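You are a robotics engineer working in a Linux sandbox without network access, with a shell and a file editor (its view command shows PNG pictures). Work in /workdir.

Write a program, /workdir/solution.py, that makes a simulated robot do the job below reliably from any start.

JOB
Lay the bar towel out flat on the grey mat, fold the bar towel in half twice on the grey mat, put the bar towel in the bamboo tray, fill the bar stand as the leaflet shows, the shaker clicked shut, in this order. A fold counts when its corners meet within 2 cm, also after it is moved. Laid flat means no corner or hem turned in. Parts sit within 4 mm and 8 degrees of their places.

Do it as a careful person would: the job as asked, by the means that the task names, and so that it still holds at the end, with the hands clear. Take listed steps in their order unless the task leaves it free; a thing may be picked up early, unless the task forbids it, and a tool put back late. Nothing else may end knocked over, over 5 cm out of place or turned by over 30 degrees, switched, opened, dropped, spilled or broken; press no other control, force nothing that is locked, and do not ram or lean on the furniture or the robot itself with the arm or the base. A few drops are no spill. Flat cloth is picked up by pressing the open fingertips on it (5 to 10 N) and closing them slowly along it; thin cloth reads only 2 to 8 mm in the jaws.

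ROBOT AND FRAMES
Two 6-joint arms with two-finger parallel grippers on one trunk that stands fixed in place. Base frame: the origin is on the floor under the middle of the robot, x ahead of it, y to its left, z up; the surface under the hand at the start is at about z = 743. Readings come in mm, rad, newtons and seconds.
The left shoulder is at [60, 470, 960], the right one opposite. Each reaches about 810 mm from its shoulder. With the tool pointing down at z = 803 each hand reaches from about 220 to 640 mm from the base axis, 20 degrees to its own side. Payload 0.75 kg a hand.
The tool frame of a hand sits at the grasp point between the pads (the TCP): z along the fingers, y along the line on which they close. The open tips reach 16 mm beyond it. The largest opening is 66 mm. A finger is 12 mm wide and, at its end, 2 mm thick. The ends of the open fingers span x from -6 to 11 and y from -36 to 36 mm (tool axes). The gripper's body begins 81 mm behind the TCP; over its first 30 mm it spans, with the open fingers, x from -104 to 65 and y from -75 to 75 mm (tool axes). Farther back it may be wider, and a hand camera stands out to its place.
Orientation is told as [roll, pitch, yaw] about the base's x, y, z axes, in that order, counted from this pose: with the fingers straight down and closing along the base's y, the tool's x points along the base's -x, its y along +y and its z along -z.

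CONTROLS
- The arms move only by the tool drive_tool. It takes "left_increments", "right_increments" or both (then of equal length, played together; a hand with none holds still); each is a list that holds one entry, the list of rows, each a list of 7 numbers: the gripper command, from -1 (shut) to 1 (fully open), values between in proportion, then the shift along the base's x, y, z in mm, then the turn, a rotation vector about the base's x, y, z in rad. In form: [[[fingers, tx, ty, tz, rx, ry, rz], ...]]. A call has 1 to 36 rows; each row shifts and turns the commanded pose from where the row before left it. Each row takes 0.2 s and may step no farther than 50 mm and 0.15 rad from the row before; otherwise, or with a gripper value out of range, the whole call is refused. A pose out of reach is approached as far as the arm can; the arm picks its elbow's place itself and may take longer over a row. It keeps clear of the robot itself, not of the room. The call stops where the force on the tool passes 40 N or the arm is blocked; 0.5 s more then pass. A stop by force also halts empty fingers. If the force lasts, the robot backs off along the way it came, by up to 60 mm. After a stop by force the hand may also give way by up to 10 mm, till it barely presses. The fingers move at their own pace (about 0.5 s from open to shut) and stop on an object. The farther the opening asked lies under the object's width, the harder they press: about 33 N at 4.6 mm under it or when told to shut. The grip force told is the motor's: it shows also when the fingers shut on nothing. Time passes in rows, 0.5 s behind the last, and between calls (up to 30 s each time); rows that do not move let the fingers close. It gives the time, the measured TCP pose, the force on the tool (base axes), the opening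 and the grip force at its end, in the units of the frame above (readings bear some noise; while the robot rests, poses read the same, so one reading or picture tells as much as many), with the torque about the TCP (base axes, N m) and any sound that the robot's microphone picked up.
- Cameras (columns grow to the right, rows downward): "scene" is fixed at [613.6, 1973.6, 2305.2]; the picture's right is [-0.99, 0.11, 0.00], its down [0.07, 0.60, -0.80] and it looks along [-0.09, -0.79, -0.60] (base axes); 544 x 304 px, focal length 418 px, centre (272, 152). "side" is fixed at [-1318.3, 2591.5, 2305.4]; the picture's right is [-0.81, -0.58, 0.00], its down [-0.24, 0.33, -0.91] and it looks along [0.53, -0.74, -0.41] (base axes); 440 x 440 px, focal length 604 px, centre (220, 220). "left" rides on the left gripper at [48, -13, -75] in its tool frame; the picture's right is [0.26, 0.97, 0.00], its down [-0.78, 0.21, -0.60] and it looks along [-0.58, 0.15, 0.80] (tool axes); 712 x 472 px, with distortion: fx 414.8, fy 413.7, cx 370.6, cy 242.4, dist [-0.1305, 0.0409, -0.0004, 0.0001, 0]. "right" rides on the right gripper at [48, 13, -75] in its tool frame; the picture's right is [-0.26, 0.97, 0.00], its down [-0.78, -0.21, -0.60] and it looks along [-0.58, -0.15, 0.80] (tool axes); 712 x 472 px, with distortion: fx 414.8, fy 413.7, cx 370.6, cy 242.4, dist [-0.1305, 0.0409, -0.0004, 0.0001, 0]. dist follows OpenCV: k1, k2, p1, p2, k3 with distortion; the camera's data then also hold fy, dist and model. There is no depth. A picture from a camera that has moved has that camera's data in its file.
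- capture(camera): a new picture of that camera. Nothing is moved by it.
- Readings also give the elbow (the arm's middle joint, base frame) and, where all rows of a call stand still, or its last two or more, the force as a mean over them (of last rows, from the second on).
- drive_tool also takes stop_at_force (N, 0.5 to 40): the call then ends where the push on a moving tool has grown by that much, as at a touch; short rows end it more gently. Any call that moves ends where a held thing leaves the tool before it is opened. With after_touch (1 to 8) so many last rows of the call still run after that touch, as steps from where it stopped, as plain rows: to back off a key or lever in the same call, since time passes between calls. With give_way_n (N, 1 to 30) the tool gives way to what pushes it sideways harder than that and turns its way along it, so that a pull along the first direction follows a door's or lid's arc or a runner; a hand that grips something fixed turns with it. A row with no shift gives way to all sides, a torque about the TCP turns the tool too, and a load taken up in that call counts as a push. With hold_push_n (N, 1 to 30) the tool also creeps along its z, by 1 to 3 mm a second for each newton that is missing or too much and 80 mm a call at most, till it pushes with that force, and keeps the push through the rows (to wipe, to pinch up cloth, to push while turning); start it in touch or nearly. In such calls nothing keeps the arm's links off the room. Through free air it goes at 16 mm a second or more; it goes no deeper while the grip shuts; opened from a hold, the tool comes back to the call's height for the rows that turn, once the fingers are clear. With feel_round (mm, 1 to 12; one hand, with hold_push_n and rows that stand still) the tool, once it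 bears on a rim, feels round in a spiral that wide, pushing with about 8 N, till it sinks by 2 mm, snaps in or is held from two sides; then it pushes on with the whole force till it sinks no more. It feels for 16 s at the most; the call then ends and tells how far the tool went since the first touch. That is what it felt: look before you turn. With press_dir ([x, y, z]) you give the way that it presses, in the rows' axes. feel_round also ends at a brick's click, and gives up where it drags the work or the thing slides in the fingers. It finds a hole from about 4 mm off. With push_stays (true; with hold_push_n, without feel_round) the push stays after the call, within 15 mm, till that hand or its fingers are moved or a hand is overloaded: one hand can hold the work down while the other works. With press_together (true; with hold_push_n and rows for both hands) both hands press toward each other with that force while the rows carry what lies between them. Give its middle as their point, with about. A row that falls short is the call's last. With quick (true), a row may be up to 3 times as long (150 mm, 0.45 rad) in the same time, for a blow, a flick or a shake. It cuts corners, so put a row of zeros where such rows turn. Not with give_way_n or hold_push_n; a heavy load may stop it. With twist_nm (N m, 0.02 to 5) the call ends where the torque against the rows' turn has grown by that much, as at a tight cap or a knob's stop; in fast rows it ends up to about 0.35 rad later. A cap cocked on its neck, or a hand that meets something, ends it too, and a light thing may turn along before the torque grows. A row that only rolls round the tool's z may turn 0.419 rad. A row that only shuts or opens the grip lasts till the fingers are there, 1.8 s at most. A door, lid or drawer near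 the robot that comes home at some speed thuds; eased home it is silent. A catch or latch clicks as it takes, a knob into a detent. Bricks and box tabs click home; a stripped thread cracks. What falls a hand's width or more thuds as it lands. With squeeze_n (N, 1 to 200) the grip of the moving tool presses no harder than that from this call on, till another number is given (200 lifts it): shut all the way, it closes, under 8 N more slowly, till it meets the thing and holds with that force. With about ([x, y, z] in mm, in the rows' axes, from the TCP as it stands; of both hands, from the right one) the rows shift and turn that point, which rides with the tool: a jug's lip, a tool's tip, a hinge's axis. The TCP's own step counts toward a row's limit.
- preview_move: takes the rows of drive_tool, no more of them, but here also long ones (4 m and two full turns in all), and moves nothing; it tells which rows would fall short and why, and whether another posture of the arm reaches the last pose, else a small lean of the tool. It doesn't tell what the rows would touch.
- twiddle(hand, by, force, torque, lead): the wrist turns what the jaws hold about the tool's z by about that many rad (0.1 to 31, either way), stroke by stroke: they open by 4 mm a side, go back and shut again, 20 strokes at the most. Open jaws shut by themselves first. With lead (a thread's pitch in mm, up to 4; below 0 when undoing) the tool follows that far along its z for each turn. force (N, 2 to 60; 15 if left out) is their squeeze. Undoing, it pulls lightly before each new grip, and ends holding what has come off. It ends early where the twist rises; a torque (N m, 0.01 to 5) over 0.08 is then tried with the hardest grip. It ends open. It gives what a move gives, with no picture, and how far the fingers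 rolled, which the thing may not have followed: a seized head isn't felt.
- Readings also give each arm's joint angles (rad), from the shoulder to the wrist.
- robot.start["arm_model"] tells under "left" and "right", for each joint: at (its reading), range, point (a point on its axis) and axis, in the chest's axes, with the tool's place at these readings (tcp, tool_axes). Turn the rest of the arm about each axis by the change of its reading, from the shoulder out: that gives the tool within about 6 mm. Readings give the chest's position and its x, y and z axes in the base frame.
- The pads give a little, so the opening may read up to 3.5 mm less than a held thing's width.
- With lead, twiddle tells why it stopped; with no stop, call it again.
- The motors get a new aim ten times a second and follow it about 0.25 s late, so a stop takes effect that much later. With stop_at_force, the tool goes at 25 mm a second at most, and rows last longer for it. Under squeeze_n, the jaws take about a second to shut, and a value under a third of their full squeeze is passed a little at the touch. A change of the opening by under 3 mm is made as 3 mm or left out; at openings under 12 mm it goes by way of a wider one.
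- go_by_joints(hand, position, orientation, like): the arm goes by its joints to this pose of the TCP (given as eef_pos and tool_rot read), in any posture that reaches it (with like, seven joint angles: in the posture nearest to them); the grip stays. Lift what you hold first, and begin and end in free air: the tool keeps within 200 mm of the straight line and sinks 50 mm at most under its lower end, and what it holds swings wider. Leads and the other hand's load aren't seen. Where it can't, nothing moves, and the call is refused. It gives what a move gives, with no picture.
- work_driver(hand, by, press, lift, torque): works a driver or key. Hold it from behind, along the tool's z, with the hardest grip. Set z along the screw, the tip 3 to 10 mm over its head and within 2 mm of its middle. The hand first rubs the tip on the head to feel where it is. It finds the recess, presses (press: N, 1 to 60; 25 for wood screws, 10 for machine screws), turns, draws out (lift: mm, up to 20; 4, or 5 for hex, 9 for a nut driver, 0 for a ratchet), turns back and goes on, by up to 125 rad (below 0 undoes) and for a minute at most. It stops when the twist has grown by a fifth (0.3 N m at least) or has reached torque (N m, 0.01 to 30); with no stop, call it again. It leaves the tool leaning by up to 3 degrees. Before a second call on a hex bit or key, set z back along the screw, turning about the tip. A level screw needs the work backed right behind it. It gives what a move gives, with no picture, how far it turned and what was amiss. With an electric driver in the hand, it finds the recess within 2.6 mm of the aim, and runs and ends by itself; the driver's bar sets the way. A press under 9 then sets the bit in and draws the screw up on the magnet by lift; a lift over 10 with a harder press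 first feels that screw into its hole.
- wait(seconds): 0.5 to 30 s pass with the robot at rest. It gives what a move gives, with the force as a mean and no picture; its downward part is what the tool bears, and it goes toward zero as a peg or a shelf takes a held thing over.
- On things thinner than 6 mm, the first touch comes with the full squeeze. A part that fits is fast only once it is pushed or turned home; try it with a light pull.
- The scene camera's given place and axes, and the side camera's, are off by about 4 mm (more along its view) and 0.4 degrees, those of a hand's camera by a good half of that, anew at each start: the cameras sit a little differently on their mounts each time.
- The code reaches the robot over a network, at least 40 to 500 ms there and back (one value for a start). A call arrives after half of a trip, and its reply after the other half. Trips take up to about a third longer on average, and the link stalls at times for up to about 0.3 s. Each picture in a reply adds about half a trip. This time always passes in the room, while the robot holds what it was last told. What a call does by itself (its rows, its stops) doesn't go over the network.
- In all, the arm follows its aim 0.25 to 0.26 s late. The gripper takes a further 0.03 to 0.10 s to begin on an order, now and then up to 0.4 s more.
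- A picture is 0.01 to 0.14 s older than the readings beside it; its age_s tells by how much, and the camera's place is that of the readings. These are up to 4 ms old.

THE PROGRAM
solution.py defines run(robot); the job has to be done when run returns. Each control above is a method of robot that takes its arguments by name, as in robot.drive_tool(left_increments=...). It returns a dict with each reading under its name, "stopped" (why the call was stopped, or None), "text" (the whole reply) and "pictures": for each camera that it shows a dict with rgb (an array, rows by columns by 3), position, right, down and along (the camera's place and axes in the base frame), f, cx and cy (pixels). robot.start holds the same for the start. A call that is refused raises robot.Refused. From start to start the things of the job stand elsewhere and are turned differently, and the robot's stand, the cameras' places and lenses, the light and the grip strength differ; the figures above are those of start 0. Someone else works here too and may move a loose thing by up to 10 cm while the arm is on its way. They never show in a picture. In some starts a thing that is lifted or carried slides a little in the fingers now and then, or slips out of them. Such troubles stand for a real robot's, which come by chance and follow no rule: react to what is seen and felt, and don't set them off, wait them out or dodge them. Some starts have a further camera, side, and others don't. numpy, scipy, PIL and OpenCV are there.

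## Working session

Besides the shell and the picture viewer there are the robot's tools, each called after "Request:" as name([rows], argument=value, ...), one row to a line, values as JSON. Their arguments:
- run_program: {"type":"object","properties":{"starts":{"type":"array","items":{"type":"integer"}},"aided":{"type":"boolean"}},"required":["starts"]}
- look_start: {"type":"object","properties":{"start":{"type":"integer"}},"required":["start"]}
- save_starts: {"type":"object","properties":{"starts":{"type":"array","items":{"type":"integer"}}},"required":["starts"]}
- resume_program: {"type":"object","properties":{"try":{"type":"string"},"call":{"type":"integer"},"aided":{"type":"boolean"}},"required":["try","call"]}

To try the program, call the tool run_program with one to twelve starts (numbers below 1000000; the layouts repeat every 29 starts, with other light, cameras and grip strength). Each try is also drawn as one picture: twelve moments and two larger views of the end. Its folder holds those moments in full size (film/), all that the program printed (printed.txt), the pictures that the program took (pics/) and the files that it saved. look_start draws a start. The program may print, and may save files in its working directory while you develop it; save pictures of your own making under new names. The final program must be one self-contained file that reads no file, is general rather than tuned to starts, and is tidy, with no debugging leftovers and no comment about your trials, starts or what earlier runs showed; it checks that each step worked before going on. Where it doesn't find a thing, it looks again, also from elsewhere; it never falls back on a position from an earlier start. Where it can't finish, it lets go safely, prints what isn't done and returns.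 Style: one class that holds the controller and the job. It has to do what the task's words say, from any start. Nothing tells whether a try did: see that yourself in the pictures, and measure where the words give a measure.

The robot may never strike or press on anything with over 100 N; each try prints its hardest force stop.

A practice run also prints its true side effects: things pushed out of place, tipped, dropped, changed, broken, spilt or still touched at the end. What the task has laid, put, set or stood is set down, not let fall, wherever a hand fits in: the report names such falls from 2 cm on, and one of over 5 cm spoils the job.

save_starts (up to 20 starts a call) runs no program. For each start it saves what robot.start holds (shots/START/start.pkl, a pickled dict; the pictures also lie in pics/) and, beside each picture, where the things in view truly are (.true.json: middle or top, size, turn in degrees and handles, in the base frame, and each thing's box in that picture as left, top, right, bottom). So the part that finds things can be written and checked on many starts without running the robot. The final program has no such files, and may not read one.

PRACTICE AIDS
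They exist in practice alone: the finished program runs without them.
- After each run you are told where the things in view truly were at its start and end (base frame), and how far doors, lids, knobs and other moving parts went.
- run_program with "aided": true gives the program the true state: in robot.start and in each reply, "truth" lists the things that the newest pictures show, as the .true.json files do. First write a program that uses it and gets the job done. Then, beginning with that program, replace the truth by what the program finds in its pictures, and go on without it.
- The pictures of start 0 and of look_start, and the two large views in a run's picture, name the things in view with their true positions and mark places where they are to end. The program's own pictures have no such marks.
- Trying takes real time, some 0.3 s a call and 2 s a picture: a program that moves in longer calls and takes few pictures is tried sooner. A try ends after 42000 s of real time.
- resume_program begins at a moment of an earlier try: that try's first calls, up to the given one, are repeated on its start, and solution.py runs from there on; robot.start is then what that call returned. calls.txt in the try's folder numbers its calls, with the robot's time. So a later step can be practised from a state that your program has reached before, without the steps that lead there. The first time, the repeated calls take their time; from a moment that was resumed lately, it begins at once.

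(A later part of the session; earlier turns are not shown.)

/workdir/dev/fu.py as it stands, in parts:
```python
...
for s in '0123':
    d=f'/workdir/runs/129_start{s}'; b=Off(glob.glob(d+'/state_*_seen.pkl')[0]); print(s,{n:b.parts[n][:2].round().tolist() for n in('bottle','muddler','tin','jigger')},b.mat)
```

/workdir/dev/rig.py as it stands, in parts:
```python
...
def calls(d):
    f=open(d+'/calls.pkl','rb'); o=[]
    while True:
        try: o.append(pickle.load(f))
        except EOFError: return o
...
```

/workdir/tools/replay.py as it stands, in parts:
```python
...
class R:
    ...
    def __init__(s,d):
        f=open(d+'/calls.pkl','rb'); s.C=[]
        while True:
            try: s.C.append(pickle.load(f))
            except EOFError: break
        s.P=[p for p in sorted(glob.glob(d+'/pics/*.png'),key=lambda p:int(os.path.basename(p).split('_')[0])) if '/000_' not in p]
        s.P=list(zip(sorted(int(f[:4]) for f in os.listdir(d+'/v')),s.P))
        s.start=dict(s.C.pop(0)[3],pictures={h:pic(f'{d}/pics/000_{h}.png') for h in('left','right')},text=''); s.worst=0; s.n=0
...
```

```bash
cd /workdir && cat src/50_bar_vision.py src/90_main.py; cat dev/bar2.py; ls dev
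```

```text
    # ------------------------------------------------------------------ seeing the bar parts

    def fingers_in(self, view):
        """The pixels of a view that its own hand's fingers hide."""
        if view["gap"] > FULL_OPENING - 2:
            return self.finger_shadow[view["hand"]]
        shape, mask = hand_shape(view["gap"]), np.zeros(view["rgb"].shape[:2], np.uint8)
        for side in (1, -1):
            finger = shape[(shape[:, 2] > -56) & (side * shape[:, 1] > 0)]
            cv2.fillConvexPoly(mask, cv2.convexHull(project(view, placed(view["tool"], finger)).astype(np.int32)), 1)
        return grow(mask, 4)

    def see_edges(self, view):
        """Add to a view its colour gradients, and how clearly an edge runs through each pixel (as a double angle)."""
        if "slopes" not in view:
            image = cv2.GaussianBlur(np.log(view["rgb"].astype(np.float32) + 25), (0, 0), 1.0)
            dx, dy = view["slopes"] = [cv2.Sobel(image, -1, *order) / 8 for order in ((1, 0), (0, 1))]
            tensor = np.dstack([(dx * dx - dy * dy).sum(2), 2 * (dx * dy).sum(2), (dx * dx + dy * dy).sum(2)])
            tensor = cv2.GaussianBlur(tensor, (0, 0), 0.8)
            gold = np.clip((-0.22 - magenta(view["rgb"])) / 0.12, 0, 1)
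            dark = np.clip((0.55 - view["rgb"].max(2) / np.percentile(view["rgb"].max(2), 65)) / 0.15, 0, 1)
            clear = ~self.fingers_in(view)
            view["cues"] = (np.dstack([tensor[..., :2] / (tensor[..., 2:] + 0.0025), gold, dark, clear])
                            * clear[..., None]).astype(np.float32)
        return view

    @staticmethod
    def traced(view, points, tangents):
        """Pixels and normals of edge points."""
        pixels = project(view, points)
        return pixels, unit(project(view, points + 0.2 * tangents) - pixels)[:, ::-1] * [-1, 1]

    def likeness(self, views, name, profile, feet, rotation):
        """How well the views agree that a round shape has its foot at each place of a small patch."""
        middle, core = feet.mean(0), np.linspace(0, profile[-1, 0] * rotation[:, 2], 8)
        total, weight = 0.0, 0.7
        for view in views:
            if in_picture(view, project(view, middle + core[-1] / 2), -20):
                points, tangents = silhouette(profile, (view["eye"] - middle) @ rotation) @ rotation.T
                angles = 2 * bearing(self.traced(view, points + middle, tangents)[1].T)
                pixels = project(view, feet[:, None] + np.r_[core, points]).astype(np.float32)
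                inner, cues = np.split(cv2.remap(self.see_edges(view)["cues"], pixels, None, cv2.INTER_LINEAR), [8], 1)
                gold, dark = inner[..., 2].mean(1), inner[..., 3].mean(1)
                tone = {"bottle": dark - gold, "muddler": 0.5 - gold, "hole": 0.5 - gold}.get(name, gold)
                seen = cues[..., 4].mean(1)
                total += (cues[..., 0] * np.cos(angles) + cues[..., 1] * np.sin(angles)).mean(1) + 0.25 * tone * seen
                weight += seen
        return np.broadcast_to(total / weight, len(feet))

    def likeness_map(self, views, name, profile, grid, rotation=np.eye(3)):
        """The likeness over a large grid of places, patch by patch."""
        tiles = [np.split(band, band.shape[1] // 20, axis=1) for band in np.split(grid, len(grid) // 20)]
        return np.block([[self.likeness(views, name, profile, tile.reshape(-1, 3), rotation).reshape(20, 20)
                          for tile in band] for band in tiles])

    def beside_stand(self, points, margin=0.0):
        return (np.abs((points - self.stand[:3]) @ turn(self.stand[3] * UP))[..., :2] > STAND_HALF + margin).any(-1)

    def in_sight(self, eye, points, ignore):
        """Whether points are hidden neither by the stand's top nor by a part."""
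        crossing = eye + (points - eye) * (self.stand[2] - eye[2]) / (points[:, 2:] - eye[2])
        seen = self.beside_stand(crossing) | (points[:, 2] > self.stand[2] - 6)
        for name, foot in self.parts.items():
            if name not in ignore:
                seen &= ~hidden_by(PROFILES[name], eye - foot, points - foot)
        return seen

    def fit_edges(self, views, model, values, freedom, ignore=(), enough=20):
        """Adjust the values of a model, which tells its edge points for a view, till they lie on the views' edges.

        Tells the values and the share of points that met an edge.
        """
        first = values = np.array(values, float)
        for reach in (7.0, 3.0, 1.5):
            found = []
            for view in views:
                points, tangents, place = model(view, values)
                spots = place(values, points)
                pixels, normals = self.traced(view, spots, place(values, points + tangents) - spots)
                keep = in_picture(view, pixels) & (sample(self.see_edges(view)["cues"][..., 4], pixels) > 0.9)
                keep &= self.in_sight(view["eye"], spots, ignore)
                if keep.sum() < 8:
                    continue
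                pixels, normals, scale = pixels[keep], normals[keep], view["f"] / norm(spots[keep] - view["eye"])
                steps = np.linspace(-1, 1, 61)
                probes = (pixels[:, None] + (reach * scale + 1)[:, None, None] * steps[:, None] * normals[:, None])
                dx, dy = (cv2.remap(slope, probes.astype(np.float32), None, cv2.INTER_CUBIC)
                          for slope in view["slopes"])
                nx, ny = normals.T[..., None, None]
                strength = (norm(dx * nx + dy * ny) - norm(dy * nx - dx * ny)) * (1 - 0.4 * steps ** 2)
                hits = probes[np.arange(len(probes)), strength.argmax(1)]
                clarity = np.clip(strength.max(1) / 0.05, 0, 1)
                found.append((view, points[keep], hits, normals, clarity, 0.5 + 0.4 * scale))
            if not found:
                return first, 0.0

            def misses(values):
                return np.concatenate([((project(view, place(values, points)) - hits) * normals).sum(1) / blur
                                       for view, points, hits, normals, _, blur in found])

            trust = np.concatenate([entry[4] for entry in found])
            values = least_squares(lambda v: np.r_[trust * soften(misses(v), reach / 2), (v - first) / freedom],
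                                   values).x
        return values, (trust * (np.abs(misses(values)) < 1.3)).sum() / max(len(trust), enough)

    def fit_part(self, views, name, foot, rise=0.05):
        """The exact place of an upright part that stands near foot, and how well it fits there."""
        def model(view, foot):
            return *silhouette(PROFILES[name], view["eye"] - foot), np.add

        return self.fit_edges(views, model, foot, [20, 20, rise], [name])

    def side_view(self, place):
        """A picture of a place from the right hand, shifted so that it agrees with the left one about the stand."""
        station = self.mat + [40, -20, 190]
        self.swing({"right": self.aloft("right", station, attitude(bearing(place - station), 0.45))})
        view = self.look("right")
        stand, quality = self.fit_stand([view], self.stand)
        shift = place - stand[:3] - turn((stand - self.stand)[3] * UP) @ (place - self.stand[:3])
        self.say('side', shift, quality)  #DBG
        return dict(view, eye=view["eye"] + shift) if quality > GOOD_FIT else view

    def fit_held(self, name, views):
        """See how a part has shifted and tipped in the fingers, and note its pose in the tool frame."""
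        grip = GRIPS[name][0] * UP
        tool, pivots = self.pose("left"), np.array([[0, 1, 0], np.cross([0, 1, 0], self.held[1][:, 2])])

        def pose(values):
            rotation = turn(values[3:] @ pivots) @ self.held[1]
            return placed(self.held, grip) + values[:3] - rotation @ grip, rotation

        def model(view, values):
            foot, rotation = pose(values)
            eye = ((view["eye"] - tool[0]) @ tool[1] - foot) @ rotation
            return *silhouette(PROFILES[name], eye), lambda values, points: placed(tool, placed(pose(values), points))

        near, far = (self.fit_edges(views, model, np.zeros(5), freedom, [name])
                     for freedom in np.outer([1, 4], [1, 0.4, 0.7, 0.015, 0.006]))
        self.held = pose(far[0] if far[1] > near[1] + 0.06 else near[0])
        self.say('held', near[0] * [1, 1, 1, 57, 57], near[1], far[0] * [1, 1, 1, 57, 57], far[1], self.off(name, placed(tool, placed(self.held, PROFILES[name][-1, 0] / 2 * UP)) - PROFILES[name][-1, 0] / 2 * UP), 57 * (tool[1] @ self.held[1])[:2, 2], self.tr(name).get('tilt'))  #DBG

    def fit_stand(self, views, stand):
        """The exact x, y, z and yaw of the stand's top, and how well it fits there."""
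        pieces = [(ring(0, radius)[0] + [along, 0, 0], ring(0, radius)[1]) for along, radius in HOLES.values()]
        corners = np.array([[1, 1, 0], [1, -1, 0], [-1, -1, 0], [-1, 1, 0]]) * [*STAND_HALF, 0]
        pieces += [(np.linspace(a, b, 14)[1:-1], np.tile(unit(b - a), (12, 1)))
                   for a, b in zip(corners, np.roll(corners, 1, 0))]

        def place(values, points):
            return points @ turn(-values[3] * UP) + values[:3]

        return self.fit_edges(views, lambda *_: (*map(np.concatenate, zip(*pieces)), place), stand, [20, 20, 1, 0.2],
                              enough=80)

    def search_stand(self, views, grid):
        """Find the stand by its holes and by the parts that are in them."""
        height = STAND_Z - TABLE_Z
        maps = [self.likeness_map(views, name, PROFILES[name], grid + (height - GRIPS[name][1]) * UP)
                if name in self.seated else self.likeness_map(views, "hole", np.array([[height, radius]]), grid)
                for name, (_, radius) in HOLES.items()]
        yaws = np.radians(np.arange(0, 360, 2))
        votes = np.array([sum(ndimage.shift(likeness, -along / 3 * compass(yaw)[:2], order=1)
                              for likeness, (along, _) in zip(maps, HOLES.values())) for yaw in yaws])
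        best = np.unravel_index(votes.argmax(), votes.shape)
        self.stand = np.r_[grid[best[1:]][:2], STAND_Z, yaws[best[0]]]
        for name in self.seated:
            self.parts[name] = self.seat(name)

    def fit_fallen(self, views, name, guesses):
        """The exact pose of a part that lies on its side, near the best of some guesses, and how well it fits there."""
        def pose(values):
            return guess[0] + values[:3], guess[1] @ turn([*values[3:], 0])

        def model(view, values):
            foot, rotation = pose(values)
            eye = (view["eye"] - foot) @ rotation
            return *silhouette(PROFILES[name], eye), lambda values, points: placed(pose(values), points)

        fits = []
        for guess in guesses:
            values, quality = self.fit_edges(views, model, np.zeros(5), [20, 20, 0.3, 0.3, 0.01], [name], 60)
            fits.append((pose(values), quality))
        return max(fits, key=lambda fit: fit[1])

    def search_fallen(self, views, name, grid):
        """The likeliest pose of a part that lies on its side, and how well it fits there.

        Unlike a long straight edge, it stops matching when it is slid along itself.
        """
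        guesses = []
        for heading in np.radians(np.arange(0, 360, 6)):
            rotation = turn(heading * UP) @ turn([0, np.pi / 2, 0])
            feet = grid + PROFILES[name][0, 1] * UP - PROFILES[name][-1, 0] / 2 * compass(heading)
            likeness = self.likeness_map(views, name, PROFILES[name], feet, rotation)
            likeness -= np.maximum(*(ndimage.shift(likeness, cells * compass(heading)[:2], order=1, mode="nearest")
                                     for cells in (-12, 12)))
            likeness *= self.beside_stand(grid, 5)
            guesses.append((likeness.max(), heading, (feet.reshape(-1, 3)[likeness.argmax()], rotation)))
        return self.fit_fallen(views, name, [pose for *_, pose in sorted(guesses)[-6:]])

    def search_bar(self, views):
        """Find the stand and the loose parts anywhere beside the mat. Tells the names of what was not found.

        The part whose turn it is may have slipped from the fingers, into its seat or onto its side.
        """
        x, y = np.mgrid[150:810:3, 60:720:3]
        grid = np.dstack([x, y + self.mat[1], np.full(x.shape, TABLE_Z)])
        self.search_stand(views, grid)
        free = self.beside_stand(grid, 5)
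        loose = [name for name in GRIPS if name not in self.seated]
        maps = {name: self.likeness_map(views, name, PROFILES[name], grid) for name in loose}
        while maps:
            name = max(maps, key=lambda name: (maps[name] * free).max())
            self.parts[name] = grid[np.unravel_index((maps.pop(name) * free).argmax(), free.shape)]
            free &= norm(grid - self.parts[name]) > PROFILES[name][:, 1].max() + 12
        quality, self.fallen = {}, None
        self.stand, quality["stand"] = self.fit_stand(views, self.stand)
        for name in loose:
            fits = [self.fit_part(views, name, self.parts[name])]
            if name == loose[0] and fits[0][1] < SURE_FIT:
                fits.append(self.fit_part(views, name, self.seat(name), 3))
            self.parts[name], quality[name] = max(fits, key=lambda fit: fit[1])
            if name == loose[0] and quality[name] < SURE_FIT:
                pose, fit = self.search_fallen(views, name, grid[:180, :200])
                self.say('fallen', name, pose[0], pose[1][:, 2] * 100, fit, quality[name])  #DBG
                if fit > quality[name] + 0.05:
                    self.fallen, self.parts[name], quality[name] = pose, pose[0], fit
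        self.say('bar', {n: round(100 * q) for n, q in quality.items()})  #DBG
        return [name for name in quality if quality[name] < GOOD_FIT]

    def survey_bar(self):
        """Look at the bar things from several sides, and from more if need be. Tells the names of what is missing."""
        views = []
        self.swing({"right": self.resting_pose("right")})
        for stations in (((380, 360, 0.9), (380, 430, -0.6), (540, 380, 0.0), (450, 330, -1.3)),
                         ((560, 540, 0.4), (300, 560, 1.4), (290, 300, -1.8), (540, 200, -0.5))):
            views += [self.look_at("left", np.array([x, self.mat[1] + y, STAND_Z]), heading, 440)
                      for x, y, heading in stations]
            missing = self.search_bar(views)
            if not missing:
                break
        return missing

    def see_label(self, views):
        """The heading of the bottle's label, a patch that is bluer than the glass below it."""
        out = compass(np.radians(np.arange(360)))
        total, weight = np.zeros((2, 360)), 0.02
        for view in views:
            foot = self.fit_part([view], "bottle", self.parts["bottle"])[0]
            points = foot + 15.5 * out + np.r_[8:23:2, 30:45:2][:, None, None] * UP
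            pixels = project(view, points)
            blue = sample(np.log((view["rgb"][..., 2] + 10.0) / (view["rgb"][..., 0] + 10.0)), pixels)
            seen = np.maximum((unit((view["eye"] - foot) * [1, 1, 0]) * out).sum(1) - 0.4, 0)
            seen *= sample(view["cues"][..., 4], pixels).min(0) * self.in_sight(view["eye"], points[8], ["bottle"])
            contrast = blue[8:].mean(0) - blue[:8].mean(0)
            total += seen * np.array([contrast, ndimage.gaussian_filter1d(contrast, 4, order=1, mode="wrap")])
            weight += seen
        contrast, slope = total / weight
        sides = np.roll(slope, LABEL_DEGREES // 2) - np.roll(slope, -(LABEL_DEGREES // 2))
        return np.radians((ndimage.uniform_filter1d(contrast, LABEL_DEGREES, mode="wrap") + 3 * sides).argmax())

    # ------------------------------------------------------------------ the job

    def clear_hands(self):
        """Open both hands and bring them to rest, well above everything."""
        self.set_fingers(HANDS, FULL_OPENING, 3)
        with suppress(Trouble):
            self.clear_hand()
            self.swing({hand: self.resting_pose(hand) for hand in HANDS})

    def work(self):
        """Do the steps in their order. If one cannot be finished, stop there and tell what is left."""
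        undone = {"the towel is not folded and in the tray": self.put_towel_away,
                  "the bar stand is not filled": self.fill_stand}
        try:
            self.calibrate()
            self.survey_bar()
            self.find_tray()
            for message, step in list(undone.items()):
                step()
                del undone[message]
        except (Trouble, self.robot.Refused) as trouble:
            print(f"Not done: {', and '.join(undone)}, because {trouble}.")
        self.clear_hands()


def run(robot):
    Bartender(robot).work()
import sys; sys.path.insert(0,'/workdir/dev')
from ex import *
def main(b):
    b.calibrate(); b.mark('cal'); b.fill_stand()
    b.say('DONE',(b.tr('bottle')['yaw']-b.tr('stand')['yaw']+180)%360-180)
run=go(main)
__pycache__
again.py
b0.py
bar1.py
bar2.py
bench.py
dry.py
drybar.py
dryfall.py
drytowel.py
ex.py
flip.py
fu.py
full.py
fv.py
job.py
lays.py
pin1.py
pin2.py
rig.py
shear.py
tip.py
top1.py
top2.py
topple.py
towel.py
tray1.py
tray2.py
twice.py
v0.py
variants.txt
```

```bash
cd /workdir && cmp solution.py fallback_133.py
```

```text
(no output)
```

Request:
run_program(starts=[302,303,304,305,306,337,338,339,340,341,342,343])

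```text
start 302: the program ran to its end; ended at 814 s after 449 calls; force stops 0; side effects: none; picture: runs/134_start302/film.png
truly, at the start (base frame, mm): bar towel middle [618.0, -342.0, 762.0], its own corners [[626.0, -412.0, 741.0], [721.0, -370.0, 745.0], [711.0, -289.0, 757.0], [519.0, -365.0, 741.0]], 18% lying open; grey mat top [406.0, 20.0, 743.0], turned -90.0 degrees; towel tray top [343.0, -411.0, 746.0], turned -89.0 degrees; bamboo bar stand middle [589.0, 363.0, 755.0], turned -87.0 degrees; gold shaker tin middle [474.0, 308.0, 790.0], turned -176.0 degrees; gold jigger middle [275.0, 578.0, 777.0], turned 95.0 degrees; small bitters bottle middle [359.0, 334.0, 785.0], turned 52.0 degrees; wooden muddler middle [289.0, 446.0, 802.0], turned -124.0 degrees; gold strainer dome middle [389.0, 466.0, 764.0], turned 32.0 degrees; gold shaker cap middle [304.0, 512.0, 751.0], turned -111.0 degrees; bamboo tray middle [343.0, -411.0, 751.0], turned -89.0 degrees
truly, at the end (base frame, mm): bar towel middle [355.0, -410.0, 750.0], its own corners [[425.0, -333.0, 756.0], [422.0, -324.0, 764.0], [417.0, -324.0, 749.0], [416.0, -321.0, 747.0]], 27% lying open; grey mat top [406.0, 20.0, 743.0], turned -90.0 degrees; towel tray top [343.0, -412.0, 746.0], turned -89.0 degrees; bamboo bar stand middle [589.0, 363.0, 755.0], turned -87.0 degrees; gold shaker tin middle [586.0, 439.0, 798.0], turned -164.0 degrees; gold jigger middle [591.0, 371.0, 785.0], turned 161.0 degrees; small bitters bottle middle [593.0, 319.0, 793.0], turned -86.0 degrees; wooden muddler middle [594.0, 274.0, 810.0], turned 177.0 degrees; gold strainer dome middle [586.0, 439.0, 865.0], turned 61.0 degrees; gold shaker cap middle [586.0, 439.0, 887.0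], turned -53.0 degrees; bamboo tray middle [343.0, -412.0, 751.0], turned -89.0 degrees

start 303: the program ran to its end; ended at 796 s after 437 calls; force stops 0; side effects: none; picture: runs/134_start303/film.png
truly, at the start (base frame, mm): bar towel middle [665.0, -334.0, 757.0], its own corners [[665.0, -408.0, 741.0], [767.0, -387.0, 762.0], [779.0, -312.0, 741.0], [558.0, -383.0, 741.0]], 22% lying open; grey mat top [456.0, 20.0, 743.0], turned -90.0 degrees; towel tray top [392.0, -389.0, 746.0], turned -89.0 degrees; bamboo bar stand middle [582.0, 377.0, 755.0], turned 119.0 degrees; gold shaker tin middle [398.0, 517.0, 790.0], turned -94.0 degrees; gold jigger middle [259.0, 232.0, 777.0], turned 132.0 degrees; small bitters bottle middle [332.0, 388.0, 785.0], turned -63.0 degrees; wooden muddler middle [344.0, 451.0, 802.0], turned -79.0 degrees; gold strainer dome middle [404.0, 315.0, 764.0], turned 91.0 degrees; gold shaker cap middle [319.0, 321.0, 751.0], turned 10.0 degrees
truly, at the end (base frame, mm): bar towel middle [391.0, -403.0, 750.0], its own corners [[454.0, -313.0, 748.0], [454.0, -314.0, 747.0], [453.0, -311.0, 752.0], [454.0, -311.0, 750.0]], 26% lying open; grey mat top [456.0, 20.0, 743.0], turned -90.0 degrees; towel tray top [392.0, -389.0, 746.0], turned -89.0 degrees; bamboo bar stand middle [582.0, 377.0, 755.0], turned 119.0 degrees; gold shaker tin middle [619.0, 314.0, 798.0], turned -142.0 degrees; gold jigger middle [587.0, 370.0, 785.0], turned 120.0 degrees; small bitters bottle middle [560.0, 416.0, 793.0], turned 119.0 degrees; wooden muddler middle [540.0, 455.0, 810.0], turned -133.0 degrees; gold strainer dome middle [619.0, 314.0, 865.0], turned 66.0 degrees; gold shaker cap middle [619.0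, 314.0, 887.0], turned -111.0 degrees; bamboo tray middle [392.0, -389.0, 751.0], turned -89.0 degrees

start 304: the program ran to its end; ended at 2631 s after 1355 calls; force stops 0; side effects: none; picture: runs/134_start304/film.png
truly, at the start (base frame, mm): bar towel middle [628.0, -347.0, 762.0], its own corners [[639.0, -411.0, 741.0], [727.0, -353.0, 750.0], [697.0, -271.0, 741.0], [576.0, -418.0, 741.0]], 19% lying open; grey mat top [456.0, -30.0, 743.0], turned -90.0 degrees; towel tray top [386.0, -458.0, 746.0], turned -92.0 degrees; bamboo bar stand middle [602.0, 329.0, 755.0], turned 58.0 degrees; gold shaker tin middle [352.0, 472.0, 790.0], turned 76.0 degrees; gold jigger middle [411.0, 286.0, 777.0], turned -90.0 degrees; small bitters bottle middle [337.0, 249.0, 785.0], turned -60.0 degrees; wooden muddler middle [358.0, 394.0, 802.0], turned -81.0 degrees; gold strainer dome middle [453.0, 393.0, 764.0], turned 74.0 degrees; gold shaker cap middle [294.0, 359.0, 751.0], turned 117.0 degrees; bamboo tray middle [386.0, -458.0, 751.0], turned -92.0 degrees
truly, at the end (base frame, mm): bar towel middle [389.0, -471.0, 750.0], its own corners [[453.0, -384.0, 748.0], [453.0, -385.0, 747.0], [454.0, -383.0, 752.0], [451.0, -377.0, 749.0]], 27% lying open; grey mat top [456.0, -30.0, 743.0], turned -90.0 degrees; towel tray top [386.0, -458.0, 746.0], turned -92.0 degrees; bamboo bar stand middle [603.0, 329.0, 755.0], turned 58.0 degrees; gold shaker tin middle [564.0, 266.0, 798.0], turned 105.0 degrees; gold jigger middle [599.0, 321.0, 785.0], turned -155.0 degrees; small bitters bottle middle [627.0, 366.0, 793.0], turned 57.0 degrees; wooden muddler middle [650.0, 405.0, 810.0], turned -57.0 degrees; gold strainer dome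 middle [564.0, 266.0, 865.0], turned 98.0 degrees; gold shaker cap middle [564.0, 266.0, 887.0], turned 106.0 degrees; bamboo tray middle [386.0, -458.0, 751.0], turned -92.0 degrees

start 305: the program ran to its end; ended at 850 s after 459 calls; force stops 0; side effects: none; picture: runs/134_start305/film.png
truly, at the start (base frame, mm): bar towel middle [577.0, -488.0, 761.0], its own corners [[611.0, -560.0, 741.0], [681.0, -503.0, 741.0], [658.0, -450.0, 742.0], [511.0, -578.0, 741.0]], 20% lying open; grey mat top [406.0, -80.0, 743.0], turned -90.0 degrees; towel tray top [356.0, -472.0, 746.0], turned -91.0 degrees; bamboo bar stand middle [551.0, 321.0, 755.0], turned -87.0 degrees; gold shaker tin middle [409.0, 382.0, 790.0], turned -158.0 degrees; gold jigger middle [336.0, 318.0, 777.0], turned 172.0 degrees; small bitters bottle middle [276.0, 428.0, 785.0], turned -103.0 degrees; wooden muddler middle [407.0, 236.0, 802.0], turned -87.0 degrees; gold strainer dome middle [340.0, 218.0, 764.0], turned 91.0 degrees; bamboo tray middle [356.0, -472.0, 751.0], turned -91.0 degrees
truly, at the end (base frame, mm): bar towel middle [360.0, -469.0, 750.0], its own corners [[423.0, -378.0, 747.0], [423.0, -380.0, 749.0], [424.0, -374.0, 753.0], [426.0, -387.0, 752.0]], 26% lying open; grey mat top [406.0, -80.0, 743.0], turned -90.0 degrees; towel tray top [357.0, -476.0, 746.0], turned -91.0 degrees; bamboo bar stand middle [552.0, 321.0, 755.0], turned -87.0 degrees; gold shaker tin middle [548.0, 395.0, 798.0], turned -153.0 degrees; gold jigger middle [551.0, 329.0, 785.0], turned -54.0 degrees; small bitters bottle middle [554.0, 276.0, 793.0], turned -87.0 degrees; wooden muddler middle [556.0, 232.0, 810.0], turned -132.0 degrees;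 gold strainer dome middle [548.0, 395.0, 865.0], turned 73.0 degrees; gold shaker cap middle [548.0, 395.0, 887.0], turned 5.0 degrees; bamboo tray middle [357.0, -476.0, 751.0], turned -91.0 degrees

start 306: the program ran to its end; ended at 802 s after 467 calls; force stops 0; side effects: none; picture: runs/134_start306/film.png
truly, at the start (base frame, mm): bar towel middle [637.0, -445.0, 764.0], its own corners [[690.0, -508.0, 741.0], [737.0, -447.0, 741.0], [686.0, -374.0, 741.0], [603.0, -541.0, 741.0]], 20% lying open; grey mat top [456.0, -30.0, 743.0], turned -90.0 degrees; towel tray top [396.0, -410.0, 746.0], turned -88.0 degrees; bamboo bar stand middle [570.0, 348.0, 755.0], turned -85.0 degrees; gold shaker tin middle [422.0, 498.0, 790.0], turned 27.0 degrees; gold jigger middle [288.0, 229.0, 777.0], turned 23.0 degrees; small bitters bottle middle [410.0, 276.0, 785.0], turned -48.0 degrees; wooden muddler middle [383.0, 361.0, 802.0], turned -112.0 degrees; gold strainer dome middle [305.0, 320.0, 764.0], turned -143.0 degrees; gold shaker cap middle [438.0, 417.0, 751.0], turned 154.0 degrees; bamboo tray middle [396.0, -410.0, 751.0], turned -88.0 degrees
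truly, at the end (base frame, mm): bar towel middle [393.0, -412.0, 750.0], its own corners [[452.0, -317.0, 748.0], [452.0, -319.0, 747.0], [451.0, -323.0, 752.0], [448.0, -314.0, 749.0]], 26% lying open; grey mat top [456.0, -30.0, 743.0], turned -90.0 degrees; towel tray top [396.0, -411.0, 746.0], turned -88.0 degrees; bamboo bar stand middle [570.0, 348.0, 755.0], turned -85.0 degrees; gold shaker tin middle [563.0, 422.0, 798.0], turned 15.0 degrees; gold jigger middle [570.0, 357.0, 785.0], turned 168.0 degrees; small bitters bottle middle [575.0, 304.0, 793.0], turned -88.0 degrees; wooden muddler middle [578.0, 260.0, 810.0], turned -179.0 degrees; gold strainer dome middle [563.0, 422.0, 865.0], turned -149.0 degrees; gold shaker cap middle [563.0, 422.0, 887.0], turned -122.0 degrees; bamboo tray middle [396.0, -411.0, 751.0], turned -88.0 degrees

start 337: the program ran to its end; ended at 714 s after 422 calls; force stops 0; side effects: none; picture: runs/134_start337/film.png
truly, at the start (base frame, mm): bar towel middle [682.0, -431.0, 765.0], its own corners [[706.0, -460.0, 741.0], [779.0, -420.0, 741.0], [739.0, -387.0, 744.0], [640.0, -530.0, 741.0]], 19% lying open; grey mat top [456.0, -30.0, 743.0], turned -90.0 degrees; towel tray top [381.0, -436.0, 746.0], turned -94.0 degrees; bamboo bar stand middle [605.0, 379.0, 755.0], turned -107.0 degrees; gold shaker tin middle [408.0, 406.0, 790.0], turned 114.0 degrees; gold jigger middle [378.0, 308.0, 777.0], turned -118.0 degrees; small bitters bottle middle [387.0, 232.0, 785.0], turned 80.0 degrees; wooden muddler middle [298.0, 314.0, 802.0], turned -79.0 degrees; gold strainer dome middle [477.0, 312.0, 764.0], turned 25.0 degrees; gold shaker cap middle [290.0, 464.0, 751.0],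 turned 160.0 degrees; bamboo tray middle [381.0, -436.0, 751.0], turned -94.0 degrees
truly, at the end (base frame, mm): bar towel middle [387.0, -438.0, 749.0], its own corners [[458.0, -353.0, 748.0], [458.0, -354.0, 747.0], [460.0, -357.0, 751.0], [461.0, -356.0, 749.0]], 26% lying open; grey mat top [456.0, -30.0, 743.0], turned -90.0 degrees; towel tray top [381.0, -436.0, 746.0], turned -94.0 degrees; bamboo bar stand middle [605.0, 379.0, 755.0], turned -107.0 degrees; gold shaker tin middle [627.0, 450.0, 798.0], turned 124.0 degrees; gold jigger middle [609.0, 387.0, 785.0], turned 0.0 degrees; small bitters bottle middle [593.0, 337.0, 793.0], turned -108.0 degrees; wooden muddler middle [580.0, 294.0, 810.0], turned -138.0 degrees; gold strainer dome middle [627.0, 450.0, 865.0], turned 42.0 degrees; gold shaker cap middle [627.0, 450.0, 887.0], turned 163.0 degrees; bamboo tray middle [381.0, -436.0, 751.0], turned -94.0 degrees

start 338: the program ran to its end; ended at 1218 s after 624 calls; force stops 0; side effects: none; picture: runs/134_start338/film.png
truly, at the start (base frame, mm): bar towel middle [646.0, -349.0, 764.0], its own corners [[657.0, -407.0, 744.0], [748.0, -371.0, 746.0], [688.0, -294.0, 768.0], [567.0, -416.0, 741.0]], 17% lying open; grey mat top [456.0, -30.0, 743.0], turned -90.0 degrees; towel tray top [398.0, -415.0, 746.0], turned -88.0 degrees; bamboo bar stand middle [569.0, 314.0, 755.0], turned 117.0 degrees; gold shaker tin middle [406.0, 412.0, 790.0], turned 36.0 degrees; gold jigger middle [331.0, 254.0, 777.0], turned 169.0 degrees; small bitters bottle middle [531.0, 510.0, 785.0], turned -176.0 degrees; wooden muddler middle [314.0, 373.0, 802.0], turned -67.0 degrees; gold strainer dome middle [424.0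, 258.0, 764.0], turned -106.0 degrees; gold shaker cap middle [333.0, 317.0, 751.0], turned -151.0 degrees; bamboo tray middle [398.0, -415.0, 751.0], turned -88.0 degrees
truly, at the end (base frame, mm): bar towel middle [405.0, -409.0, 750.0], its own corners [[463.0, -315.0, 747.0], [463.0, -318.0, 754.0], [466.0, -314.0, 763.0], [465.0, -328.0, 756.0]], 27% lying open; grey mat top [456.0, -30.0, 743.0], turned -90.0 degrees; towel tray top [398.0, -415.0, 746.0], turned -88.0 degrees; bamboo bar stand middle [569.0, 314.0, 755.0], turned 117.0 degrees; gold shaker tin middle [604.0, 248.0, 798.0], turned 17.0 degrees; gold jigger middle [573.0, 305.0, 785.0], turned 145.0 degrees; small bitters bottle middle [550.0, 353.0, 793.0], turned 117.0 degrees; wooden muddler middle [528.0, 393.0, 810.0], turned -103.0 degrees; gold strainer dome middle [604.0, 248.0, 865.0], turned -112.0 degrees; gold shaker cap middle [604.0, 248.0, 887.0], turned 111.0 degrees; bamboo tray middle [398.0, -415.0, 751.0], turned -88.0 degrees

start 339: the program ran to its end; ended at 2012 s after 721 calls; force stops 0; side effects: bs tin on the floor; picture: runs/134_start339/film.png
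truly, at the start (base frame, mm): bar towel middle [630.0, -371.0, 761.0], its own corners [[670.0, -429.0, 742.0], [727.0, -360.0, 743.0], [671.0, -287.0, 741.0], [605.0, -482.0, 741.0]], 22% lying open; grey mat top [406.0, 20.0, 743.0], turned -90.0 degrees; towel tray top [348.0, -400.0, 746.0], turned -93.0 degrees; bamboo bar stand middle [522.0, 415.0, 755.0], turned -106.0 degrees; gold shaker tin middle [298.0, 554.0, 790.0], turned 94.0 degrees; gold jigger middle [344.0, 344.0, 777.0], turned -56.0 degrees; small bitters bottle middle [280.0, 350.0, 785.0], turned 176.0 degrees; wooden muddler middle [255.0, 420.0, 802.0], turned -92.0 degrees; gold strainer dome middle [382.0, 464.0, 764.0], turned 152.0 degrees; gold shaker cap middle [418.0, 376.0, 751.0], turned -2.0 degrees; bamboo tray middle [348.0, -400.0, 751.0], turned -93.0 degrees; leaflet middle [734.0, 347.0, 873.0], turned -97.0 degrees
truly, at the end (base frame, mm): bar towel middle [341.0, -429.0, 751.0], its own corners [[397.0, -333.0, 747.0], [400.0, -349.0, 749.0], [398.0, -334.0, 754.0], [396.0, -335.0, 755.0]], 25% lying open; grey mat top [406.0, 20.0, 743.0], turned -90.0 degrees; towel tray top [347.0, -412.0, 746.0], turned -92.0 degrees; bamboo bar stand middle [522.0, 415.0, 755.0], turned -106.0 degrees; gold shaker tin middle [675.0, 730.0, 27.0], turned 24.0 degrees; gold jigger middle [344.0, 344.0, 777.0], turned -56.0 degrees; small bitters bottle middle [280.0, 350.0, 785.0], turned 176.0 degrees; wooden muddler middle [255.0, 420.0, 802.0], turned -92.0 degrees; gold strainer dome middle [382.0, 464.0, 764.0], turned 152.0 degrees; bamboo tray middle [347.0, -412.0, 751.0], turned -92.0 degrees; leaflet middle [734.0, 347.0, 873.0], turned -97.0 degrees
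Not done: the bar stand is not filled, because the tin is not where it should be.

start 340: the program ran to its end; ended at 1198 s after 598 calls; force stops 0; side effects: none; picture: runs/134_start340/film.png
truly, at the start (base frame, mm): bar towel middle [638.0, -422.0, 758.0], its own corners [[634.0, -499.0, 741.0], [728.0, -485.0, 761.0], [714.0, -353.0, 741.0], [564.0, -474.0, 741.0]], 21% lying open; grey mat top [406.0, -80.0, 743.0], turned -90.0 degrees; towel tray top [344.0, -462.0, 746.0], turned -92.0 degrees; bamboo bar stand middle [552.0, 329.0, 755.0], turned -89.0 degrees; gold shaker tin middle [356.0, 273.0, 790.0], turned -148.0 degrees; gold jigger middle [251.0, 228.0, 777.0], turned 20.0 degrees; small bitters bottle middle [445.0, 259.0, 785.0], turned 85.0 degrees; wooden muddler middle [259.0, 347.0, 802.0], turned -128.0 degrees; gold strainer dome middle [299.0, 441.0, 764.0], turned 76.0 degrees; gold shaker cap middle [449.0, 440.0, 751.0], turned -168.0 degrees; bamboo tray middle [344.0, -462.0, 751.0], turned -92.0 degrees
truly, at the end (base frame, mm): bar towel middle [341.0, -469.0, 750.0], its own corners [[401.0, -385.0, 755.0], [402.0, -385.0, 757.0], [399.0, -372.0, 749.0], [397.0, -373.0, 751.0]], 26% lying open; grey mat top [406.0, -80.0, 743.0], turned -90.0 degrees; towel tray top [344.0, -468.0, 746.0], turned -92.0 degrees; bamboo bar stand middle [552.0, 329.0, 755.0], turned -89.0 degrees; gold shaker tin middle [550.0, 404.0, 798.0], turned -142.0 degrees; gold jigger middle [553.0, 337.0, 785.0], turned 164.0 degrees; small bitters bottle middle [553.0, 285.0, 793.0], turned -89.0 degrees; wooden muddler middle [554.0, 240.0, 810.0], turned 178.0 degrees; gold strainer dome middle [550.0, 404.0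, 865.0], turned 52.0 degrees; gold shaker cap middle [550.0, 404.0, 887.0], turned 166.0 degrees; bamboo tray middle [344.0, -468.0, 751.0], turned -92.0 degrees

start 341: the program ran to its end; ended at 947 s after 489 calls; force stops 0; side effects: none; picture: runs/134_start341/film.png
truly, at the start (base frame, mm): bar towel middle [631.0, -414.0, 764.0], its own corners [[668.0, -466.0, 752.0], [713.0, -377.0, 744.0], [644.0, -353.0, 767.0], [596.0, -511.0, 741.0]], 19% lying open; grey mat top [406.0, -30.0, 743.0], turned -90.0 degrees; towel tray top [341.0, -419.0, 746.0], turned -84.0 degrees; bamboo bar stand middle [494.0, 427.0, 755.0], turned -121.0 degrees; gold shaker tin middle [333.0, 460.0, 790.0], turned 7.0 degrees; gold jigger middle [297.0, 233.0, 777.0], turned -41.0 degrees; small bitters bottle middle [241.0, 493.0, 785.0], turned 174.0 degrees; wooden muddler middle [255.0, 415.0, 802.0], turned -86.0 degrees; gold strainer dome middle [304.0, 326.0, 764.0], turned 112.0 degrees; gold shaker cap middle [391.0, 257.0, 751.0], turned -77.0 degrees; bamboo tray middle [341.0, -419.0, 751.0], turned -84.0 degrees; leaflet middle [719.0, 276.0, 873.0], turned -93.0 degrees
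truly, at the end (base frame, mm): bar towel middle [343.0, -419.0, 749.0], its own corners [[399.0, -329.0, 752.0], [397.0, -320.0, 751.0], [393.0, -323.0, 749.0], [394.0, -322.0, 747.0]], 27% lying open; grey mat top [406.0, -30.0, 743.0], turned -90.0 degrees; towel tray top [341.0, -419.0, 746.0], turned -84.0 degrees; bamboo bar stand middle [494.0, 427.0, 755.0], turned -121.0 degrees; gold shaker tin middle [532.0, 490.0, 798.0], turned 9.0 degrees; gold jigger middle [498.0, 434.0, 785.0], turned 59.0 degrees; small bitters bottle middle [472.0, 390.0, 793.0], turned -121.0 degrees; wooden muddler middle [450.0, 351.0, 810.0], turned -14.0 degrees; gold strainer dome middle [532.0, 490.0, 865.0], turned 125.0 degrees; gold shaker cap middle [532.0, 490.0, 887.0], turned -12.0 degrees; bamboo tray middle [341.0, -419.0, 751.0], turned -84.0 degrees; leaflet middle [719.0, 276.0, 873.0], turned -93.0 degrees

start 342: the program ran to its end; ended at 737 s after 426 calls; force stops 0; side effects: none; picture: runs/134_start342/film.png
truly, at the start (base frame, mm): bar towel middle [568.0, -402.0, 760.0], its own corners [[593.0, -457.0, 741.0], [676.0, -412.0, 755.0], [660.0, -382.0, 750.0], [489.0, -493.0, 741.0]], 22% lying open; grey mat top [356.0, -30.0, 743.0], turned -90.0 degrees; towel tray top [301.0, -419.0, 746.0], turned -92.0 degrees; bamboo bar stand middle [413.0, 334.0, 755.0], turned -97.0 degrees; gold shaker tin middle [220.0, 500.0, 790.0], turned -17.0 degrees; gold jigger middle [260.0, 338.0, 777.0], turned 36.0 degrees; small bitters bottle middle [206.0, 253.0, 785.0], turned -46.0 degrees; wooden muddler middle [310.0, 414.0, 802.0], turned -87.0 degrees; gold strainer dome middle [529.0, 311.0, 764.0], turned -112.0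 degrees; gold shaker cap middle [276.0, 215.0, 751.0], turned 121.0 degrees; bamboo tray middle [301.0, -419.0, 751.0], turned -92.0 degrees
truly, at the end (base frame, mm): bar towel middle [304.0, -416.0, 749.0], its own corners [[373.0, -327.0, 749.0], [373.0, -328.0, 747.0], [370.0, -332.0, 752.0], [370.0, -328.0, 750.0]], 26% lying open; grey mat top [356.0, -30.0, 743.0], turned -90.0 degrees; towel tray top [301.0, -419.0, 746.0], turned -92.0 degrees; bamboo bar stand middle [413.0, 334.0, 755.0], turned -97.0 degrees; gold shaker tin middle [423.0, 408.0, 798.0], turned -35.0 degrees; gold jigger middle [413.0, 343.0, 785.0], turned 157.0 degrees; small bitters bottle middle [408.0, 290.0, 793.0], turned -100.0 degrees; wooden muddler middle [401.0, 246.0, 810.0], turned -167.0 degrees; gold strainer dome middle [423.0, 408.0, 865.0], turned -106.0 degrees; gold shaker cap middle [423.0, 408.0, 887.0], turned -176.0 degrees; bamboo tray middle [301.0, -419.0, 751.0], turned -92.0 degrees; leaflet middle [709.0, 295.0, 873.0], turned -89.0 degrees

start 343: the program ran to its end; ended at 704 s after 442 calls; force stops 0; side effects: none; picture: runs/134_start343/film.png
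truly, at the start (base frame, mm): bar towel middle [634.0, -328.0, 759.0], its own corners [[637.0, -403.0, 741.0], [741.0, -377.0, 753.0], [743.0, -311.0, 741.0], [525.0, -392.0, 741.0]], 22% lying open; grey mat top [456.0, -30.0, 743.0], turned -90.0 degrees; towel tray top [397.0, -408.0, 746.0], turned -88.0 degrees; bamboo bar stand middle [548.0, 391.0, 755.0], turned 86.0 degrees; gold shaker tin middle [387.0, 311.0, 790.0], turned -27.0 degrees; gold jigger middle [293.0, 257.0, 777.0], turned -65.0 degrees; small bitters bottle middle [402.0, 473.0, 785.0], turned 133.0 degrees; wooden muddler middle [350.0, 413.0, 802.0], turned -71.0 degrees; gold strainer dome middle [386.0, 224.0, 764.0], turned -6.0 degrees; gold shaker cap middle [618.0, 236.0, 751.0], turned -26.0 degrees; bamboo tray middle [397.0, -408.0, 751.0], turned -88.0 degrees
truly, at the end (base frame, mm): bar towel middle [399.0, -417.0, 749.0], its own corners [[462.0, -328.0, 749.0], [463.0, -328.0, 747.0], [460.0, -326.0, 751.0], [459.0, -323.0, 749.0]], 27% lying open; grey mat top [456.0, -30.0, 743.0], turned -90.0 degrees; towel tray top [397.0, -408.0, 746.0], turned -88.0 degrees; bamboo bar stand middle [548.0, 391.0, 755.0], turned 86.0 degrees; gold shaker tin middle [544.0, 317.0, 798.0], turned -21.0 degrees; gold jigger middle [548.0, 384.0, 785.0], turned -126.0 degrees; small bitters bottle middle [551.0, 434.0, 793.0], turned 85.0 degrees; wooden muddler middle [554.0, 481.0, 810.0], turned 18.0 degrees; gold strainer dome middle [544.0, 317.0, 865.0], turned 13.0 degrees; gold shaker cap middle [544.0, 317.0, 887.0], turned -87.0 degrees; bamboo tray middle [397.0, -408.0, 751.0], turned -88.0 degrees
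```

```bash
cd /workdir; cat > tools/seq.py <<'E'
# seq.py RUN_S [a b]: pictures of an unaided run with call numbers and times
import glob,os,sys
d='/workdir/runs/'+sys.argv[1].replace('_','_start')
L=[l.split() for l in open(d+'/calls.txt')]
P=sorted((int(os.path.basename(p).split('_')[0]),os.path.basename(p).split('_')[1][0].upper()) for p in glob.glob(d+'/pics/*.png') if '/000_' not in p)
C=[int(l[0]) for l in L if l[3]=='capture']
m={p[0]:c for p,c in zip(P,C)}; inv=dict(zip(C,P))
if len(sys.argv)>2:
    print(' '.join(f"{i}:{float(L[i-1][1])-float(L[i-2][1]):.1f}"+(f"[{inv[i][0]}{inv[i][1]}]" if i in inv else '') for i in range(m[int(sys.argv[2])],m[int(sys.argv[3])]+1)))
else:
    print(' '.join(f"{p[0]}{p[1]}"+(f"({float(L[c-1][1]):.0f}s)" if k%6==0 else '') for k,(p,c) in enumerate(zip(P,C)) if p[0]>64))
E
python3 tools/seq.py 134_339; echo; python3 tools/seq.py 134_304
```

```text
67L 70L 72L 75L 78R(96s) 81L 82R 84R 87R 104L 113L(157s) 122L 130L 132L 143L 152L 154L(232s) 169R 171R 185L 186R 188L 190R(293s) 192L 194R 221L 225L 233L 234R(394s) 239L 240R 242R 244R 258L 266L(450s) 267R 269R 271R 285L 293L 300L(523s) 301R 304R 306R 319L 327L 329L(584s) 342R 344R 359L 360R 362L 364R(653s) 366L 368R 370L 379R 393L 394R(700s) 396L 398R 400L 402R 404L 413R(724s) 426L 427R 429L 431R 433L 436R(761s) 462L 466L 474L 475R 478R 480R(866s) 490R 493R 495R 498L 500L 502L(910s) 504L 506L 508L 525L 527L 529L(958s) 531L 534L 536L 538L 540L 542L(1038s) 544L 550L 552L 554L 556L 558L(1091s) 560L 562L 564L 567L 569L 574L(1144s) 576L 578L 580L 582L 584L 587L(1195s) 589L 591L 596L 598L 600L 602L(1250s) 605L 607L 609L 611L 613L 615L(1331s) 620L 622L 624L 626L 629L 631L(1382s) 633L 635L 637L 639L 644L 646L(1437s) 648L 650L 653L 655L 657L 659L(1488s) 661L 663L 668L 670L 672L 674L(1539s) 677L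 679L 681L 683L 685L 687L(1619s) 692L 694L 696L 698L 701L 703L(1671s) 705L 707L 709L 711L 716L 718L(1726s) 720L 722L 725L 727L 729L 731L(1776s) 733L 735L 740L 742L 744L 746L(1828s) 749L 751L 753L 755L 757L 759L(1908s) 764L 766L 768L 770L 772L 775L(1959s) 777L 779L 781L 783L

66L 69L 71L 74R 77L(90s) 78R 80R 82R 103L 105L 122R(172s) 124R 140R 148L 149R 151R 153R(223s) 170L 178L 180L 188L 196L 198L(311s) 214R 216R 229L 230R 232L 234R(372s) 236L 238R 240L 248R 261L 262R(418s) 264L 266R 269L 271R 273L 280R(443s) 293L 294R 296L 298R 301L 303R(476s) 305L 312R 325L 326R 328L 330R(521s) 332L 335R 337L 344R 357L 358R(563s) 360L 362R 364L 366R 368L 375R(584s) 388L 389R 391L 393R 395L 398R(619s) 400R 402R 417L 424L 432L 439L(713s) 447L 449L 461R 463R 476R 483L(829s) 484R 486R 488R 501L 508L 516L(898s) 523L 531L 539L 540R 542R 544R(949s) 558L 565L 572L 580L 587L 595L(1066s) 596R 598R 600R 615L 622L 629L(1137s) 637L 644L 652L 653R 655R 657R(1189s) 672L 679L 686L 694L 701L 709L(1309s) 710R 712R 714R 729L 736L 743L(1386s) 750L 758L 766L 767R 769R 771R(1442s) 784L 792L 799L 806L 813L 821L(1563s) 822R 824R 826R 840L 847L 854L(1638s) 862L 869L 877L 878R 880R 882R(1694s) 895L 903L 905L 918R 920R 933R(1818s) 940L 941R 943R 945R 959L 966L(1883s) 973L 980L 981R 983R 985R 1000L(1949s) 1007L 1014L 1021L 1028L 1036L 1037R(2032s) 1039R 1041R 1055L 1062L 1064L 1077R(2108s) 1079R 1089R 1102L 1103R 1105L 1107R(2154s) 1109L 1111R 1135L 1139L 1146L 1147R(2246s) 1150R 1152R 1163R 1165R 1167R 1170L(2296s) 1172L 1174L 1176L 1178L 1180L 1195R(2344s) 1196L 1214L 1216L 1218L 1233R 1234L(2388s) 1244R 1245L 1259L 1261L 1276R 1277L(2438s) 1302L 1304L 1318R 1319L 1336L 1339L(2513s) 1341L 1343L 1345L 1347L 1349L 1363R(2557s) 1364L 1384L 1386L 1388L 1402R 1403L(2602s) 1422L 1424L
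```

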